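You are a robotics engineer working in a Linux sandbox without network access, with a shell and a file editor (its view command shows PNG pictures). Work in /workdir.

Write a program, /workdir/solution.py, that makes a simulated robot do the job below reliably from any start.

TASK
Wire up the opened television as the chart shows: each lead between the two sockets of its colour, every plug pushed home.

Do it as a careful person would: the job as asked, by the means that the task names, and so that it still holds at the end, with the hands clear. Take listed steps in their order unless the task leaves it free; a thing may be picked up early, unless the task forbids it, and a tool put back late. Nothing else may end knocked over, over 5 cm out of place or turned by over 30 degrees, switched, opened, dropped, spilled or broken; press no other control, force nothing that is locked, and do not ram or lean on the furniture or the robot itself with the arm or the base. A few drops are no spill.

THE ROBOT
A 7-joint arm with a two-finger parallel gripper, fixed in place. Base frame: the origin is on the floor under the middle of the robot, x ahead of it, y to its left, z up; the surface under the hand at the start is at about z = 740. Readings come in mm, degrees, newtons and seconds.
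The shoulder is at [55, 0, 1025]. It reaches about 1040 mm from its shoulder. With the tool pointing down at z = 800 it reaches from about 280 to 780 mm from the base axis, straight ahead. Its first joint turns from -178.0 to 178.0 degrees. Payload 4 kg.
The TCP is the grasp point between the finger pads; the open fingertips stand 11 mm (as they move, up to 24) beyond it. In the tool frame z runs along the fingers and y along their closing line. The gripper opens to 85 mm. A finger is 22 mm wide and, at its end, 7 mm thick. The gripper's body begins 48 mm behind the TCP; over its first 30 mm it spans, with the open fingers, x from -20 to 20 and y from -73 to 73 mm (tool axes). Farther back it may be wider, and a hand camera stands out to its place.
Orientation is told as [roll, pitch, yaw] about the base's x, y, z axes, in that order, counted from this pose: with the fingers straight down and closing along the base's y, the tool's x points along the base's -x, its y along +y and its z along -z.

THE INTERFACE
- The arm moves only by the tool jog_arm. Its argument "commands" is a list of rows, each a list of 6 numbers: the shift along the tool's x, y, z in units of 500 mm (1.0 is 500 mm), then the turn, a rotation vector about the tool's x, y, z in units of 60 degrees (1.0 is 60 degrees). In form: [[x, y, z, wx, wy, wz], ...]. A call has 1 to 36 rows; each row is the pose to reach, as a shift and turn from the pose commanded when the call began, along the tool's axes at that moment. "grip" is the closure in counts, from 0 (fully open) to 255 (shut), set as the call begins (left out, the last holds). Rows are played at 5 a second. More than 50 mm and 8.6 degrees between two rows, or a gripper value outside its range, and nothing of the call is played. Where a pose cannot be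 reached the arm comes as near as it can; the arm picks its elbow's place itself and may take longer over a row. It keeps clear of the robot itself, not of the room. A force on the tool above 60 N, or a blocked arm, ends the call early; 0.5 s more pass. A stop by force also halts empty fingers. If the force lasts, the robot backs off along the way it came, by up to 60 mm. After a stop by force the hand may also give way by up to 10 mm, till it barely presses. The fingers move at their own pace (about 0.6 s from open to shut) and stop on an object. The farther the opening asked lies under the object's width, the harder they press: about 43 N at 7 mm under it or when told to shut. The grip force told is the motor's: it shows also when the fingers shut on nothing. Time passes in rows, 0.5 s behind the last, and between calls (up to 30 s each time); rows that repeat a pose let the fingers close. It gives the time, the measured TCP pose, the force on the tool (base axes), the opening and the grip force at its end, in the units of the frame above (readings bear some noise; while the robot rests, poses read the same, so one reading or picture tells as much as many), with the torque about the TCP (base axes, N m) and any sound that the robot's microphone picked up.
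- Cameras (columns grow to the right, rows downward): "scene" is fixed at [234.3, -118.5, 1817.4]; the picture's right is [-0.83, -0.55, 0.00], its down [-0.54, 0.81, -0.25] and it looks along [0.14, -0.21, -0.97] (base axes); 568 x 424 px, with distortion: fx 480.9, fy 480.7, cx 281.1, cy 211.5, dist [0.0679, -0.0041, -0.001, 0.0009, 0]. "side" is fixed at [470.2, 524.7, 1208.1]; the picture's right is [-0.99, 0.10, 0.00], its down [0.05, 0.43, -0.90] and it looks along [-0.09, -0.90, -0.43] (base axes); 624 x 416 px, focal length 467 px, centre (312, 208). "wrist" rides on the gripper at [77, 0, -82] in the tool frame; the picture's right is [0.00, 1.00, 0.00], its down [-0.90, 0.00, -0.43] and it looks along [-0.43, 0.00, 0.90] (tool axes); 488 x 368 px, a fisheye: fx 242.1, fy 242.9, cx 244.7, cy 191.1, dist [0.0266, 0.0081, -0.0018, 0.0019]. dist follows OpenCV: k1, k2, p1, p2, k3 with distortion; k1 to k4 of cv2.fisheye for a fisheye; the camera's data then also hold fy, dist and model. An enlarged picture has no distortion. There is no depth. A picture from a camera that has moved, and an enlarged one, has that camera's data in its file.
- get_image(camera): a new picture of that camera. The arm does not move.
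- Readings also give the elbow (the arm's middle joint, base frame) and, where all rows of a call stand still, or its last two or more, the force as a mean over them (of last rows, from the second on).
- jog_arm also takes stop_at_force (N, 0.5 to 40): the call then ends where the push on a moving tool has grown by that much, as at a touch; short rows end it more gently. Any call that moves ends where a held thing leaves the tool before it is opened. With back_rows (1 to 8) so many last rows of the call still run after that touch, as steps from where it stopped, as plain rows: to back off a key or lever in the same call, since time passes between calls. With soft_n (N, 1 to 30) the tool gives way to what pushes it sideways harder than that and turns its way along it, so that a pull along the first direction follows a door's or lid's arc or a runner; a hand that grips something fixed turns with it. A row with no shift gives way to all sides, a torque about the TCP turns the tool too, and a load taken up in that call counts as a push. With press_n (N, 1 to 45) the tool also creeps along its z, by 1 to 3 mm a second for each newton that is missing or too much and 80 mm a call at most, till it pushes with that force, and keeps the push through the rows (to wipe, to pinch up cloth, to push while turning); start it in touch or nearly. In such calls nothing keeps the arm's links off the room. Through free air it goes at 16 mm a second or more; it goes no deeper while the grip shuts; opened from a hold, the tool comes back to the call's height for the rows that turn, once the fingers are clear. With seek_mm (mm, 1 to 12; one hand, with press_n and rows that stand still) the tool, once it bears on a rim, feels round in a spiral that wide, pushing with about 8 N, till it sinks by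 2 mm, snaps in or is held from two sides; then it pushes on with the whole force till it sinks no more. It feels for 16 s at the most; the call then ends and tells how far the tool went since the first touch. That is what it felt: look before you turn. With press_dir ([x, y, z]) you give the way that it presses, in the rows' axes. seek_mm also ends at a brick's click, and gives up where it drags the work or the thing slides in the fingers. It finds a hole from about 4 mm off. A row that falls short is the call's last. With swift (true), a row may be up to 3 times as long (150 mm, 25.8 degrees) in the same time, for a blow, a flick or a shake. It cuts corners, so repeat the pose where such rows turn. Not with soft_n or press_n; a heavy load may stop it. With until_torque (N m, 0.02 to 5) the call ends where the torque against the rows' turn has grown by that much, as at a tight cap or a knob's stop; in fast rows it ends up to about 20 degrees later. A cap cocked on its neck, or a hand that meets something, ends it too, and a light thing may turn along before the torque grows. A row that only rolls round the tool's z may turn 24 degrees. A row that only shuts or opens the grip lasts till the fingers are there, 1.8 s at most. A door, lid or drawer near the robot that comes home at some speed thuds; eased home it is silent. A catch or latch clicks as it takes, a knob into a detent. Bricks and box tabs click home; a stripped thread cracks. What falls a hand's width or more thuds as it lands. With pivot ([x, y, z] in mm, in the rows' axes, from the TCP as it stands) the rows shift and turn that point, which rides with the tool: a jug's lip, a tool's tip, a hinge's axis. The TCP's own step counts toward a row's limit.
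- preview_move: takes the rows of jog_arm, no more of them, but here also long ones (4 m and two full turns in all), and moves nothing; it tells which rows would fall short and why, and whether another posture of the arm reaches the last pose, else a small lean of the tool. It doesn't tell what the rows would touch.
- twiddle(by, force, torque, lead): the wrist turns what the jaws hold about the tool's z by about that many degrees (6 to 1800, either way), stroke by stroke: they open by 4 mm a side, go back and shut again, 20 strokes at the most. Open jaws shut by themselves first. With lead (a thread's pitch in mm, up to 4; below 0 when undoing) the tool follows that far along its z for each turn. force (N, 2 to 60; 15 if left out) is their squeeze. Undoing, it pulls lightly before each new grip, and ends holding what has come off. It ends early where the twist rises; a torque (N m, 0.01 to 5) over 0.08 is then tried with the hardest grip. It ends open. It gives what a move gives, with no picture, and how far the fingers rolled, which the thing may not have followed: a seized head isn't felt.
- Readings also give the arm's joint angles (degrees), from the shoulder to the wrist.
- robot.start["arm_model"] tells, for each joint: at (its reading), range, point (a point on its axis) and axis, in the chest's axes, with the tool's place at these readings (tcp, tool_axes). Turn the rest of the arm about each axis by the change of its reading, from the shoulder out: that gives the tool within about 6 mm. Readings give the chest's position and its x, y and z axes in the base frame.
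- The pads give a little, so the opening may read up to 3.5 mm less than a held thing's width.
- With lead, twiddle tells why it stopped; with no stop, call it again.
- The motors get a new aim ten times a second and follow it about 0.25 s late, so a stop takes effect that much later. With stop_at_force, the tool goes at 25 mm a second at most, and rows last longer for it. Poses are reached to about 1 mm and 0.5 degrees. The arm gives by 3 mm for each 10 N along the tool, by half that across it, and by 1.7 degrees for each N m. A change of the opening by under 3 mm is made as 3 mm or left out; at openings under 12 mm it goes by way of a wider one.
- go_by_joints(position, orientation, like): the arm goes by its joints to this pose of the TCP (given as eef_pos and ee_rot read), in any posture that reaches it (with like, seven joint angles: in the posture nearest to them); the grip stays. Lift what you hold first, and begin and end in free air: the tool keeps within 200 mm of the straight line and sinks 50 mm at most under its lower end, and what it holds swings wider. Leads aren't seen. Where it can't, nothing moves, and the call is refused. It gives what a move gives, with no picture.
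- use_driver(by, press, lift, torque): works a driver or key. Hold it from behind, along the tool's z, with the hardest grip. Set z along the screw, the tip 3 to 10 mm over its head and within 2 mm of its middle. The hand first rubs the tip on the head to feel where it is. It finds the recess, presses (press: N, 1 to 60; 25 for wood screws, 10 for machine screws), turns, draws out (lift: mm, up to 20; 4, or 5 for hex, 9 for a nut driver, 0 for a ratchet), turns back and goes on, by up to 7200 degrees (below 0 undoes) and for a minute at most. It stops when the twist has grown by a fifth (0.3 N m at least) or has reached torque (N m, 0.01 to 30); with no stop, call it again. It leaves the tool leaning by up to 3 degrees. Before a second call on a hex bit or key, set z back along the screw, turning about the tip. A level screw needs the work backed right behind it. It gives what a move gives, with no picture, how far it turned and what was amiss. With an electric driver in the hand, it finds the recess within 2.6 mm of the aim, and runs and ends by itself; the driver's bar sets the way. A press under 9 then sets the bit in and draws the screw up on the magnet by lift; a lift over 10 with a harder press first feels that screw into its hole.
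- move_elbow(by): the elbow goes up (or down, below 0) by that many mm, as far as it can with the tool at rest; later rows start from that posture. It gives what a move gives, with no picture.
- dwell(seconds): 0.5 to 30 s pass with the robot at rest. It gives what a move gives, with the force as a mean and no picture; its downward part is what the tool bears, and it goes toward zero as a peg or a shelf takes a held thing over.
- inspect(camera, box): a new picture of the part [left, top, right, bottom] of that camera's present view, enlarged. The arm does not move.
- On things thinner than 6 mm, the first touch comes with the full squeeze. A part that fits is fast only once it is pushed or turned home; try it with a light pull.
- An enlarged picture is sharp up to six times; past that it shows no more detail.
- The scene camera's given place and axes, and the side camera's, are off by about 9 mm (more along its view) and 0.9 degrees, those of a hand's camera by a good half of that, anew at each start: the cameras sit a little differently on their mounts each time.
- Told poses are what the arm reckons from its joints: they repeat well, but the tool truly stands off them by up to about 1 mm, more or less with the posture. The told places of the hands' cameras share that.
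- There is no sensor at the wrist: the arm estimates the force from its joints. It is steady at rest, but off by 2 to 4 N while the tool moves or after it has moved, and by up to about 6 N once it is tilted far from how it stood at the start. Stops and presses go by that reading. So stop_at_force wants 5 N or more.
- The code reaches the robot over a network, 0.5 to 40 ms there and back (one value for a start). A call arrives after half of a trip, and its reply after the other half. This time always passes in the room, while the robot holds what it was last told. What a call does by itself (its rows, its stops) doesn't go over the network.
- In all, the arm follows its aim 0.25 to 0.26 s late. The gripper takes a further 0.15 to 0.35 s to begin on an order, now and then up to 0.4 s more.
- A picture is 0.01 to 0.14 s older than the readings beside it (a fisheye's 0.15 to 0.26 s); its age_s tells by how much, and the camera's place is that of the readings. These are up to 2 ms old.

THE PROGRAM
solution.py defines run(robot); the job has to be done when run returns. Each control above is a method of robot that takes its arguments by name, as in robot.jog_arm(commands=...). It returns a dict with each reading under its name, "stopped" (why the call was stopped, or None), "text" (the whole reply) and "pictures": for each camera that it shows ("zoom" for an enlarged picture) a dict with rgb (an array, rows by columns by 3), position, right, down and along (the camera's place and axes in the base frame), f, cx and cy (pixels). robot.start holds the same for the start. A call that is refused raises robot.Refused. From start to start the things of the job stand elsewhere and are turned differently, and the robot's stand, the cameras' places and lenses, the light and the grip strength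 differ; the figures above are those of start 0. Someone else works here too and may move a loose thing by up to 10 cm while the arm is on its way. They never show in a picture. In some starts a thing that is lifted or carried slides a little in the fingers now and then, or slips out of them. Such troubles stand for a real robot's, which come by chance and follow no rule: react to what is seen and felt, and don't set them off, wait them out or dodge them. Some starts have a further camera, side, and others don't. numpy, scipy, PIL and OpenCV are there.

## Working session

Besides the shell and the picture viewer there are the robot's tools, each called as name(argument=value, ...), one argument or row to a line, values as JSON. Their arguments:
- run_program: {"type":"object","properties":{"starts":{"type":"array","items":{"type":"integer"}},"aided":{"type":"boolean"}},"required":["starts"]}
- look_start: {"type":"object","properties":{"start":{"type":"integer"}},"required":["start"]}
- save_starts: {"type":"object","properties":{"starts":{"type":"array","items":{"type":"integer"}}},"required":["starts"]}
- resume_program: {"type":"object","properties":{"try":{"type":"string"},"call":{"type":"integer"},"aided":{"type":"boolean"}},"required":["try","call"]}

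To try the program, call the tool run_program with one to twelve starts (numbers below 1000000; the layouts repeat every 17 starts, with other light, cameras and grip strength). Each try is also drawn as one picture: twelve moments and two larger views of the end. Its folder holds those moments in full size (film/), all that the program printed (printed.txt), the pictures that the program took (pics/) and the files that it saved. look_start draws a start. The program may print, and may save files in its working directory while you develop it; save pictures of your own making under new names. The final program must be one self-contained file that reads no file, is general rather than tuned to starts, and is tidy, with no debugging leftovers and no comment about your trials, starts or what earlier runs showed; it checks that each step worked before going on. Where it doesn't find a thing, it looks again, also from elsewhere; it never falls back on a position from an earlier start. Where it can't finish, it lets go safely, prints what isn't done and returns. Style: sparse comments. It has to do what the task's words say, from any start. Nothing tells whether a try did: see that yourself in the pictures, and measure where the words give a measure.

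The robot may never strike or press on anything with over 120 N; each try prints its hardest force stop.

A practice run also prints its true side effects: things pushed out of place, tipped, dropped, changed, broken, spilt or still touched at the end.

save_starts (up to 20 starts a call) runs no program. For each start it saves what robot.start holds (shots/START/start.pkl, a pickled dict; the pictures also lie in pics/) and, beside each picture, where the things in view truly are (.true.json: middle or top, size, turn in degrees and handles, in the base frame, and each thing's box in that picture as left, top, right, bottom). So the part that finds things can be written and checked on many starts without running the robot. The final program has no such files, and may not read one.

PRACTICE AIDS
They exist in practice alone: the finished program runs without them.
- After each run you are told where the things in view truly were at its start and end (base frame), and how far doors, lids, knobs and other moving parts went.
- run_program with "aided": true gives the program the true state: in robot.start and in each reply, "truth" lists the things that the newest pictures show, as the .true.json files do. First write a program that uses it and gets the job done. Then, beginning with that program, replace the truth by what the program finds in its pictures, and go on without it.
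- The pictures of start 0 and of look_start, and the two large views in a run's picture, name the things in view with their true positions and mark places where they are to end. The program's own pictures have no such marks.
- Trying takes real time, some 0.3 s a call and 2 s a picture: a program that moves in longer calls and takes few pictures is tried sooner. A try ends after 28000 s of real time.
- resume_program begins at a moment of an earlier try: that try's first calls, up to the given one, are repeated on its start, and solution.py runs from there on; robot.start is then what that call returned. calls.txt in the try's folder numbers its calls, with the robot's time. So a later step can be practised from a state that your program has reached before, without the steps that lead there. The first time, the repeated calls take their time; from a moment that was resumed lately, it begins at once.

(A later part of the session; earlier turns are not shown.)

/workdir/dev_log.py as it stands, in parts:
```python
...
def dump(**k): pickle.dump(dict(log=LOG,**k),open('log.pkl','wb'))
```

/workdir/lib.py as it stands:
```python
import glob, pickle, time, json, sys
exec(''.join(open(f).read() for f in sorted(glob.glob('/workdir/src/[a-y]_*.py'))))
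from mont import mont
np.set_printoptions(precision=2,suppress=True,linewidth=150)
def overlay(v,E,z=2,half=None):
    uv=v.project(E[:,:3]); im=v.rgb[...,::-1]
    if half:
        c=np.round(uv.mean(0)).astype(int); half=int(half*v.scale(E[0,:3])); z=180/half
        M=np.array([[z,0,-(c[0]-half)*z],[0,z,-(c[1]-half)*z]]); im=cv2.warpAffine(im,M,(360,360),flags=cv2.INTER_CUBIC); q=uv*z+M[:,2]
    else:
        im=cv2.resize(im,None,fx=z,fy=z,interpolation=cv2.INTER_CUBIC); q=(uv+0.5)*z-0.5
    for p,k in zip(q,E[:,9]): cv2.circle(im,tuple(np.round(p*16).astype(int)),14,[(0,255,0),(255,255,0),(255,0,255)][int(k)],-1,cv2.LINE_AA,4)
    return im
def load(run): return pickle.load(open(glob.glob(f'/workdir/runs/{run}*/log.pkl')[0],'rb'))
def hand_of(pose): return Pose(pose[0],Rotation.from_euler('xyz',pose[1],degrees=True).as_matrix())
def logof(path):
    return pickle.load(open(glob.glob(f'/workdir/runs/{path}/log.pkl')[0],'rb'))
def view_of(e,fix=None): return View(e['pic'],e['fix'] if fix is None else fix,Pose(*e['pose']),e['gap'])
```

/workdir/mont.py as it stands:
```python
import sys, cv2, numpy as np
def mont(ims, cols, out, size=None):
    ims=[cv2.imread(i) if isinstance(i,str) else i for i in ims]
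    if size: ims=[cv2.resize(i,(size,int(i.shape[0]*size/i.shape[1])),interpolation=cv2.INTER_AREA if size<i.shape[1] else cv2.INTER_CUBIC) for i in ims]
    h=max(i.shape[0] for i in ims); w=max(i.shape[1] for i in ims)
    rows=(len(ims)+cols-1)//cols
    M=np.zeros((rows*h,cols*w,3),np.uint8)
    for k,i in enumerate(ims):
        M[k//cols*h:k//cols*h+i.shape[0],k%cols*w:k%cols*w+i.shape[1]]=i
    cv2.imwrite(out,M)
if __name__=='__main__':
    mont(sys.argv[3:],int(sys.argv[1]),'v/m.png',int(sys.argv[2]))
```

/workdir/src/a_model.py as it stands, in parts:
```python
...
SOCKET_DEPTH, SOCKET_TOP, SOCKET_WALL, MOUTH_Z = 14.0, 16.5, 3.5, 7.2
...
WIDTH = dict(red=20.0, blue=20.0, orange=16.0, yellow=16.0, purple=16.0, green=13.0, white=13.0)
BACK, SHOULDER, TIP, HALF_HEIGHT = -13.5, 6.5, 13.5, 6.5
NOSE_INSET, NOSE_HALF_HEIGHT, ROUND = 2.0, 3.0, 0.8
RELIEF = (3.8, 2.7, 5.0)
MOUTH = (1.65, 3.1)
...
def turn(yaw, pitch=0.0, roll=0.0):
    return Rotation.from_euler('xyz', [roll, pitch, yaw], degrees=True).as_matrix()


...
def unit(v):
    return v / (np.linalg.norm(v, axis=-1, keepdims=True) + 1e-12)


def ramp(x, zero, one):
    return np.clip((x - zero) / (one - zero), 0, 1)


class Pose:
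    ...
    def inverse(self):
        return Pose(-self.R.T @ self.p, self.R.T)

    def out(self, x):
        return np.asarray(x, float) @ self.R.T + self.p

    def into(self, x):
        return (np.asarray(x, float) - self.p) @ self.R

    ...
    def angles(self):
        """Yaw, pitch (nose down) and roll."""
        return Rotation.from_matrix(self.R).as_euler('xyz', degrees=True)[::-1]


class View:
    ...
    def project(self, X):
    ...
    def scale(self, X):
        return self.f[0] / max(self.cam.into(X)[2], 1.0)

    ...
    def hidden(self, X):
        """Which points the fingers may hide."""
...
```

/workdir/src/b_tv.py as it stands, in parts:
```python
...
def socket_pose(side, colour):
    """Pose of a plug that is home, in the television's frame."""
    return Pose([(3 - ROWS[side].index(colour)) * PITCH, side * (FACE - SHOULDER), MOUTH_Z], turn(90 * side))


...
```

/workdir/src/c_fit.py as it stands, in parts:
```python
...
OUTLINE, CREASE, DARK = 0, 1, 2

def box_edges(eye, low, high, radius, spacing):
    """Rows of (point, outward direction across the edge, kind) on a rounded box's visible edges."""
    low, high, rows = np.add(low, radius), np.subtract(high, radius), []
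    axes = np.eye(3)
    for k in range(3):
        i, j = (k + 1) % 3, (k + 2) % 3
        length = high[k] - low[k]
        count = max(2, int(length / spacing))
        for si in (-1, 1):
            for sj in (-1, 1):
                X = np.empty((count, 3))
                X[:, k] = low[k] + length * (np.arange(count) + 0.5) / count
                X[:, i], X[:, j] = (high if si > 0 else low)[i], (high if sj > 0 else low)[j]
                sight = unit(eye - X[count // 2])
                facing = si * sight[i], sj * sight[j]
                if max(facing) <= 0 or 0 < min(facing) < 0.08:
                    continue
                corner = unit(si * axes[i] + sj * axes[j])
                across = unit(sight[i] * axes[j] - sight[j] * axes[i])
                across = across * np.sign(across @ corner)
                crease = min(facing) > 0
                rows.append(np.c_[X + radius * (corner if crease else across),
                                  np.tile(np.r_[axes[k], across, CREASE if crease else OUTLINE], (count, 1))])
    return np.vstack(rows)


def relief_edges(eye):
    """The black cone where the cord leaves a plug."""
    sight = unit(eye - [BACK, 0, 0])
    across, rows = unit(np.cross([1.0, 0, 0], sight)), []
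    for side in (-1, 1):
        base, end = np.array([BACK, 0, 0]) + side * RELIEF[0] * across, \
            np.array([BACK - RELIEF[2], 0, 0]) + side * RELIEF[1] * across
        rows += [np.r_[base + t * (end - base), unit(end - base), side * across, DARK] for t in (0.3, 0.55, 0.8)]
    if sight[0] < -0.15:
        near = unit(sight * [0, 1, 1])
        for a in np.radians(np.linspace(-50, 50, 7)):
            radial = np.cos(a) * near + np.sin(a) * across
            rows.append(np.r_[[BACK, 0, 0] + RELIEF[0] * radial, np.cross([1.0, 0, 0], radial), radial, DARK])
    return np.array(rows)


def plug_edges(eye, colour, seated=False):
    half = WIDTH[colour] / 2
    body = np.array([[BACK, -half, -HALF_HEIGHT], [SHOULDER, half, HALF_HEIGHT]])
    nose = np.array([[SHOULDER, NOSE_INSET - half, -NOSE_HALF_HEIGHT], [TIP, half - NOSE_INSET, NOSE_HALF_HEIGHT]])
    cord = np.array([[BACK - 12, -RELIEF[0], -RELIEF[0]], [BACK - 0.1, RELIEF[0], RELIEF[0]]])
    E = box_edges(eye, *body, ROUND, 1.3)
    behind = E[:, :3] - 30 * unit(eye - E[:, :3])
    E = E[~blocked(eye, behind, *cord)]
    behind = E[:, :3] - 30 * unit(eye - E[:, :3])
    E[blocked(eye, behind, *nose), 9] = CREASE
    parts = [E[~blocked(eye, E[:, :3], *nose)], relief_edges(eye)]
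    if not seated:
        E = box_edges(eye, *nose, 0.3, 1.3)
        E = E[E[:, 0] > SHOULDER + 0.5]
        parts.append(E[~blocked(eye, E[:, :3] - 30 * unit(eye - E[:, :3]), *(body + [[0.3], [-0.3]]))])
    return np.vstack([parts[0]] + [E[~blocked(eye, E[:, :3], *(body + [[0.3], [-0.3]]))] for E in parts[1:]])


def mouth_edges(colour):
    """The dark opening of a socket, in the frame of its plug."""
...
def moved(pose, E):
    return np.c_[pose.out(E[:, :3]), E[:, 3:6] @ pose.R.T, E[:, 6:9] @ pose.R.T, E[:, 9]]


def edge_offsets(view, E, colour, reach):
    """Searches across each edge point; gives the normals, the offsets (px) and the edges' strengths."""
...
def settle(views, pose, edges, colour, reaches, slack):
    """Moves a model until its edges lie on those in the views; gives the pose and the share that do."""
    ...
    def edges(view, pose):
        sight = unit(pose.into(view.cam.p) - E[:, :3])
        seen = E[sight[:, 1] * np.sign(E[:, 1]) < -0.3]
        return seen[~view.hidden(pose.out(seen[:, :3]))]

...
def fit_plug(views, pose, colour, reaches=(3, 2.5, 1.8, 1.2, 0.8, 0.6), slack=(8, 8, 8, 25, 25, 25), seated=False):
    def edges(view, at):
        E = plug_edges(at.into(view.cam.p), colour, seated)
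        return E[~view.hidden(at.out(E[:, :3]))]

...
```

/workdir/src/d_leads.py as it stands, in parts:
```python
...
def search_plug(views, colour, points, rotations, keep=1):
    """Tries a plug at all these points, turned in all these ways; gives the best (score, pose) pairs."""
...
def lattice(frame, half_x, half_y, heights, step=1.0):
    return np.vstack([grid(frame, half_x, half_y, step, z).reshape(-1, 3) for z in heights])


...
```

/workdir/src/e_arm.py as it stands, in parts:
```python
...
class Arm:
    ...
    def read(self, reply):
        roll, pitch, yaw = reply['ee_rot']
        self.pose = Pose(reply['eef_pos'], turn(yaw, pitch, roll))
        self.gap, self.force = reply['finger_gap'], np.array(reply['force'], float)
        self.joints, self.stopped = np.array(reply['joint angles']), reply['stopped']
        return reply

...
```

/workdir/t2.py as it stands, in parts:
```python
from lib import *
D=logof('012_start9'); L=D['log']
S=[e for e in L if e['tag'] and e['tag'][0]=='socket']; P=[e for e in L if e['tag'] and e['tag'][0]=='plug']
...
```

View /workdir/v/m.png

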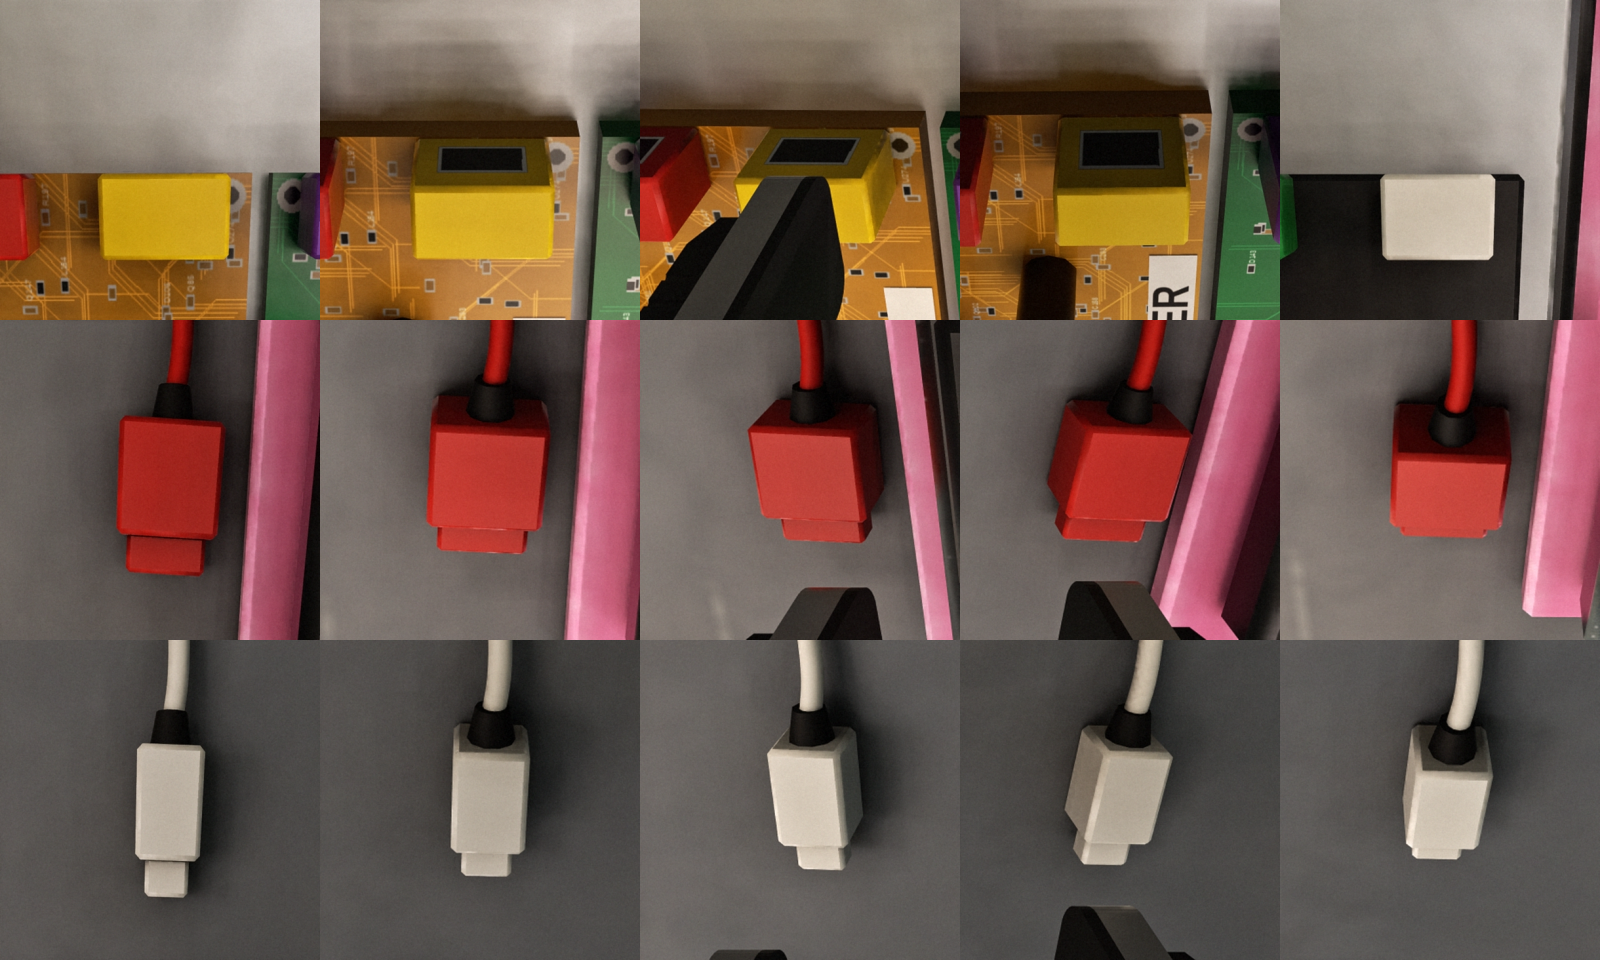

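View /workdir/v/m2.png

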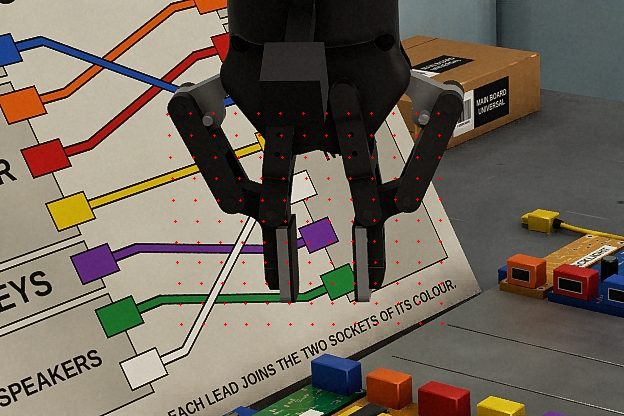

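```bash
cd /workdir && python3 - <<'E'
s=open('src/c_fit.py').read()
old=s[s.index("def box_edges"):s.index("def relief_edges")]
new='''def box_edges(eye, low, high, bevel, count):
    """Rows of (point, direction along the edge, direction across it, kind) on a bevelled box's visible edges."""
    low, high, rows = np.add(low, bevel), np.subtract(high, bevel), []
    axes = np.eye(3)
    for k in range(3):
        i, j = (k + 1) % 3, (k + 2) % 3
        for si in (-1, 1):
            for sj in (-1, 1):
                X = np.empty((count[k], 3))
                X[:, k] = low[k] + (high[k] - low[k]) * (np.arange(count[k]) + 0.5) / count[k]
                X[:, i], X[:, j] = (high if si > 0 else low)[i], (high if sj > 0 else low)[j]
                sight = unit(eye - X[count[k] // 2])
                facing = si * sight[i], sj * sight[j]
                if max(facing) <= 0 or 0 < min(facing) < 0.08:
                    continue
                brims = np.array([si * axes[i], sj * axes[j]])
                across = unit(sight[i] * axes[j] - sight[j] * axes[i])
                across = across * np.sign(across @ brims.sum(0))
                crease = min(facing) > 0
                rows.append(np.c_[X + bevel * (brims.mean(0) if crease else brims[(brims @ across).argmax()]),
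                                  np.tile(np.r_[axes[k], across, CREASE if crease else OUTLINE], (count[k], 1))])
    return np.vstack(rows)


'''
s=s.replace(old,new).replace("box_edges(eye, *body, ROUND, 1.3)","box_edges(eye, *body, BEVEL, (14, 12, 8))").replace("box_edges(eye, *nose, 0.3, 1.3)","box_edges(eye, *nose, NOSE_BEVEL, (5, 9, 4))")
open('src/c_fit.py','w').write(s)
s=open('src/a_model.py').read()
s=s.replace("NOSE_INSET, NOSE_HALF_HEIGHT, ROUND = 2.0, 3.0, 0.8","NOSE_INSET, NOSE_HALF_HEIGHT, BEVEL, NOSE_BEVEL = 2.0, 3.0, 1.0, 0.5").replace("RELIEF = (3.8, 2.7, 5.0)","RELIEF = (4.0, 2.8, 6.0)")
open('src/a_model.py','w').write(s)
E
cat > t4.py <<'E'
from lib import *
import lib
sets=[]
for s in (0,9):
    D=logof(f'012_start{s}'); P=[e for e in D['log'] if e['tag'] and e['tag'][0]=='plug']
    for k in range(0,len(P),5):
        c=P[k]['tag'][1]; g=Pose(*P[k]['tag'][2:]); V=[view_of(e) for e in P[k:k+5]]
        t0=time.time()
        sc,p=search_plug(V[:2],c,lattice(Pose(g.p),8,8,range(-4,9)),[turn(g.angles()[0]+a,b) for a in range(-12,13,6) for b in (-10,0,10)])[0]
        p2,a2=fit_plug(V[:2],p,c); t1=time.time()-t0; p5,a5=fit_plug(V,p2,c)
        print(s,c,'%.2f %.2f %.2f t%.1f'%(sc,a2,a5,t1),p5.p,p5.angles(),(p5.inverse()*p2).p,(p5.inverse()*p2).angles()); sets.append((s,c,V,p5))
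pickle.dump([(s,c,(p.p,p.R)) for s,c,V,p in sets],open('v/p5.pkl','wb'))
ims=[]
for s,c,V,p in [sets[i] for i in (6,9)]:
    for v in (V[0],V[1],V[2],V[4]): ims.append(overlay(v,moved(p,plug_edges(p.into(v.cam.p),c)),half=21))
mont(ims,4,'v/m.png',400)
E
python3 t4.py
```

```text
0 red 1.10 0.88 0.80 t0.1 [418.17 -48.66 747.97] [131.32   0.89   2.53] [ 0.09 -0.36 -0.2 ] [-0.09 -0.12 -2.78]
0 purple 1.07 0.87 0.73 t0.1 [526.64  54.42 747.15] [142.72  -0.06   2.36] [-0.1  -0.1   0.32] [-0.01  0.56 -1.23]
0 green 1.04 0.88 0.78 t0.1 [ 541.92 -109.6   747.7 ] [166.22   2.03   0.68] [ 0.01 -0.03 -0.03] [ 0.05 -0.17 -0.5 ]
0 white 0.97 0.89 0.78 t0.1 [   6.37 -549.35  747.87] [123.51   0.08   1.28] [-0.07 -0.07  0.2 ] [-0.11  0.27 -1.08]
0 yellow 1.12 0.87 0.80 t0.1 [  58.49 -407.19  747.43] [133.74  -0.51   1.96] [-0.08  0.04  0.49] [-0.34  0.65 -1.53]
0 blue 1.07 0.88 0.81 t0.1 [ 141.68 -494.99  751.89] [139.37  -1.05   3.8 ] [ 0.06 -0.01 -0.06] [-0.07 -0.03 -0.61]
9 red 1.12 0.83 0.69 t0.2 [ 589.16 -100.09  746.26] [133.39   1.21   2.89] [-0.24 -0.45  0.65] [-0.77 -0.97 -3.81]
9 purple 1.06 0.83 0.71 t0.1 [785.03 -39.44 747.4 ] [156.5    0.62  -0.19] [-0.3   0.29  0.99] [-0.22  2.84 -1.04]
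9 green 1.04 0.83 0.74 t0.1 [706.8  -61.02 747.31] [138.78   1.05   0.75] [-0.07  0.08  0.46] [ 0.42  1.87 -0.26]
9 white 1.01 0.93 0.76 t0.1 [ 140.77 -641.93  747.28] [158.03   0.85   0.7 ] [-0.03 -0.02  0.51] [-0.07 -0.17 -0.31]
9 yellow 1.07 0.93 0.84 t0.1 [ 283.76 -566.14  747.42] [137.26   0.7   -1.18] [0.03 0.12 0.15] [-0.05  0.01  1.16]
9 blue 1.07 0.88 0.86 t0.1 [ 125.38 -503.12  747.13] [142.53   0.93  -0.39] [ 0.09  0.1  -0.12] [ 0.18 -0.06  0.22]
```

View /workdir/v/m.png

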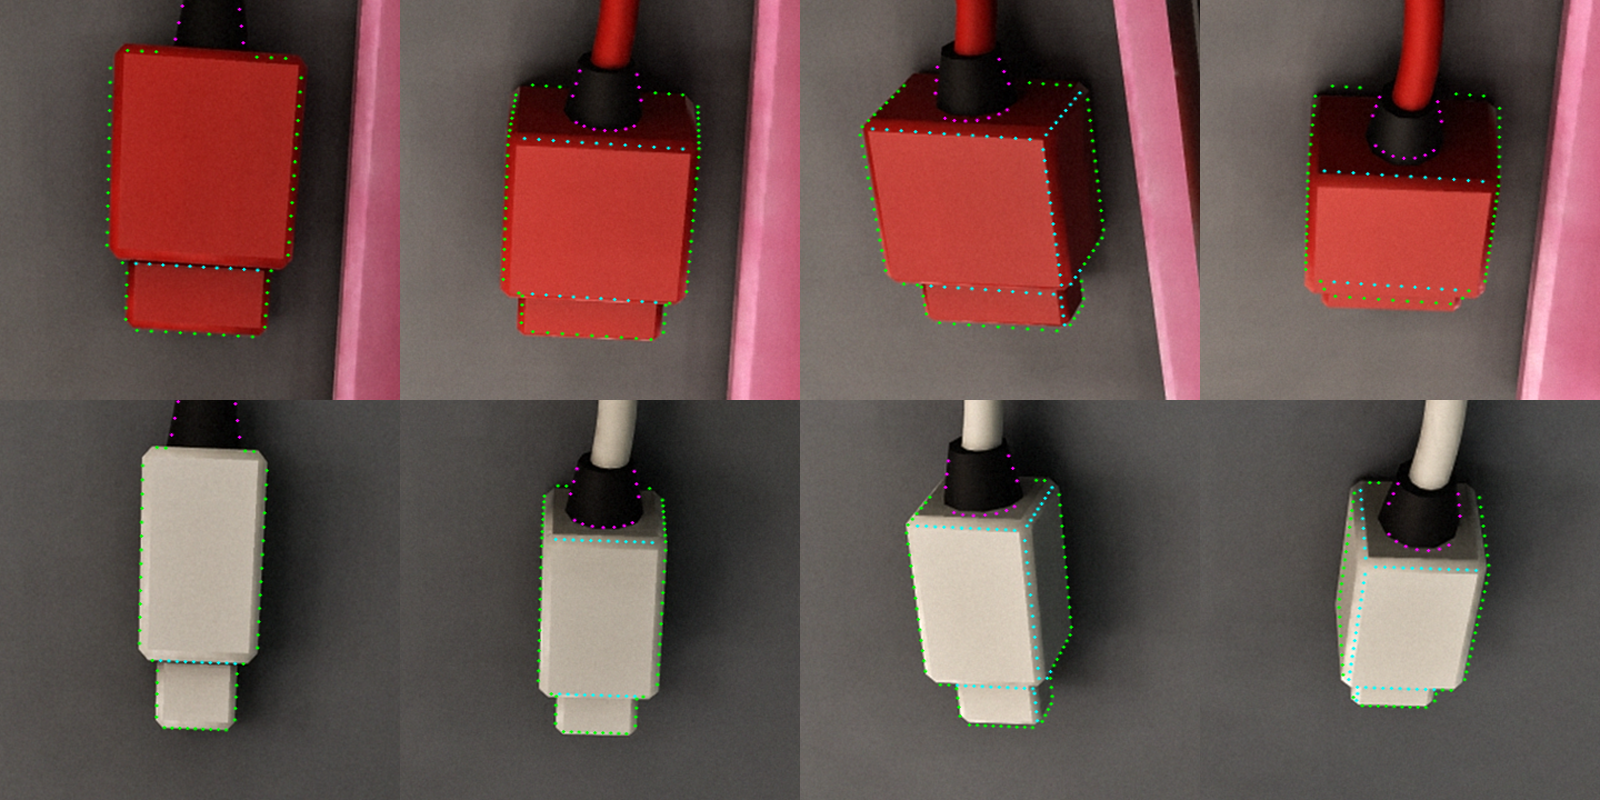

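```bash
cd /workdir && cat > t5.py <<'E'
from lib import *
import lib
P5=pickle.load(open('v/p5.pkl','rb')); obs=[]
for s in (0,9):
    D=logof(f'012_start{s}'); P=[e for e in D['log'] if e['tag'] and e['tag'][0]=='plug']
    for k in range(0,len(P),5):
        c=P[k]['tag'][1]; p=Pose(*[q for q in P5 if q[0]==s and q[1]==c][0][2])
        if c=='blue' and s==0 or c=='green' and s==0: continue
        p=Pose(p.p,turn(p.angles()[0]))
        for e in P[k:k+5]:
            v=view_of(e); q,a=fit_plug([v],p,c,(1.5,1,0.7),(1,1,1,0.2,0.2,1)); obs.append([s,c,v,q])
names='BEVEL NOSE_BEVEL NOSE_HALF_HEIGHT NOSE_INSET HALF_HEIGHT SHOULDER TIP'.split()
def setg(g):
    for n,x in zip(names,g): setattr(lib,n,x)
    lib.RELIEF=(g[7],g[8],6.0)
g=np.array([getattr(lib,n) for n in names]+[4,2.8])
for it in range(4):
    A=[];b=[];W=[]
    for o in obs:
        s,c,v,q=o; setg(g); q,a=fit_plug([v],q,c,(1,0.7),(1,1,1,0.2,0.2,1)); o[3]=q
        eye=q.into(v.cam.p); E=plug_edges(eye,c); n,off,st=edge_offsets(v,moved(q,E),c,0.8); sc=v.scale(q.p); uv=v.project(q.out(E[:,:3]))
        J=[]
        for k in range(len(g)):
            h=g.copy(); h[k]+=1e-4; setg(h); E2=plug_edges(eye,c)
            J.append(((v.project(q.out(E2[:,:3]))-uv)*n).sum(1)/sc/1e-4 if len(E2)==len(E) else np.zeros(len(E)))
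        J=np.array(J).T; r=off/sc; w=np.sqrt(ramp(st,.01,.06)/(1+(r/.3)**2)*np.where(E[:,9]==CREASE,.1,1))
        N=n*w[:,None]; Pj=np.eye(len(w))-N@np.linalg.pinv(N)
        A.append(Pj@(J*w[:,None])); b.append(Pj@(r*w))
    A=np.vstack(A); b=np.concatenate(b); H=A.T@A; g=g+np.linalg.solve(H+np.eye(len(g)),A.T@b); print(g,b.std().round(3))
print(names, np.sqrt(np.diag(np.linalg.inv(H)))*0.5)
E
python3 t5.py
cat > t6.py <<'E'
from lib import *
import lib
for s in (0,9):
    D=logof(f'012_start{s}'); tv=Pose(*D['tv']); S=[e for e in D['log'] if e['tag'] and e['tag'][0]=='socket']; print(tv.p,tv.angles())
    for k in range(0,len(S),4):
        _,side,c=S[k]['tag']; V=[view_of(e) for e in S[k:k+4]]; p=tv*socket_pose(side,c)
        def edges(view,at):
            eye=at.into(view.cam.p); half=WIDTH[c]/2+SOCKET_WALL
            E=box_edges(eye,(SHOULDER,-half,-MOUTH_Z),(SHOULDER+SOCKET_DEPTH,half,SOCKET_TOP-MOUTH_Z),0.9,(8,12,6)); E=E[E[:,2]>-5]
            if eye[0]<-30: E=np.vstack([E,mouth_edges(c)])
            return E[~view.hidden(at.out(E[:,:3]))]
        q,a=settle(V,p,edges,c,(3,2,1.2,0.8,0.6),(5,5,5,.1,.1,.1)); print(side,c,tv.into(q.out([SHOULDER,0,0])),round(a,2))
        if s==9 and c=='yellow' and side==1: ims=[overlay(v,moved(q,edges(v,q)),half=20) for v in V]
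D=logof('012_start9'); P=[e for e in D['log'] if e['tag'] and e['tag'][0]=='plug']
for e in [P[i] for i in (0,2,3,4)]:
    v=view_of(e); im=v.rgb[...,::-1].copy()
    for y,z,col in ((227,-37,(255,0,0)),(227,-29,(0,255,0)),(215,-29,(0,255,255)),(215,0,(255,255,255))):
        q=v.project(tv.out([[x,y,z] for x in np.arange(-150,-60,3)]))
        for a in q: cv2.circle(im,(int(a[0]),int(a[1])),1,col,-1)
    ims.append(im)
mont(ims,4,'v/m.png',400)
E
python3 t6.py
```

```text
[ 1.05  0.77  3.07  2.03  6.61  6.55 13.5   4.04  2.9 ] 0.081
[ 1.1   0.79  3.05  2.03  6.68  6.55 13.5   4.03  2.92] 0.067
[ 1.12  0.79  3.05  2.03  6.71  6.55 13.5   4.02  2.92] 0.066
[ 1.14  0.79  3.05  2.03  6.72  6.55 13.49  4.02  2.92] 0.066
['BEVEL', 'NOSE_BEVEL', 'NOSE_HALF_HEIGHT', 'NOSE_INSET', 'HALF_HEIGHT', 'SHOULDER', 'TIP'] [0.05 0.12 0.1  0.03 0.06 0.06 0.06 0.05 0.06]
[ 354.27 -353.2   777.75] [-44.84   0.02  -0.01]
1 blue [113.9   94.87   7.47] 0.78
1 yellow [-0.11 95.56  7.16] 0.83
1 white [-114.15   95.59    7.42] 0.76
-1 green [-113.77  -94.83    7.29] 0.82
-1 yellow [  0.18 -94.92   7.4 ] 0.79
-1 orange [114.29 -94.92   7.35] 0.79
[ 494.48 -353.34  777.32] [-45.1   0.   -0. ]
1 blue [113.53  95.43   7.91] 0.74
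1 yellow [-0.4  95.29  7.42] 0.76
1 white [-114.42   95.39    7.15] 0.78
-1 green [-113.68  -95.51    7.23] 0.8
-1 yellow [  0.28 -94.97   7.53] 0.81
-1 orange [114.48 -94.85   7.48] 0.81
```

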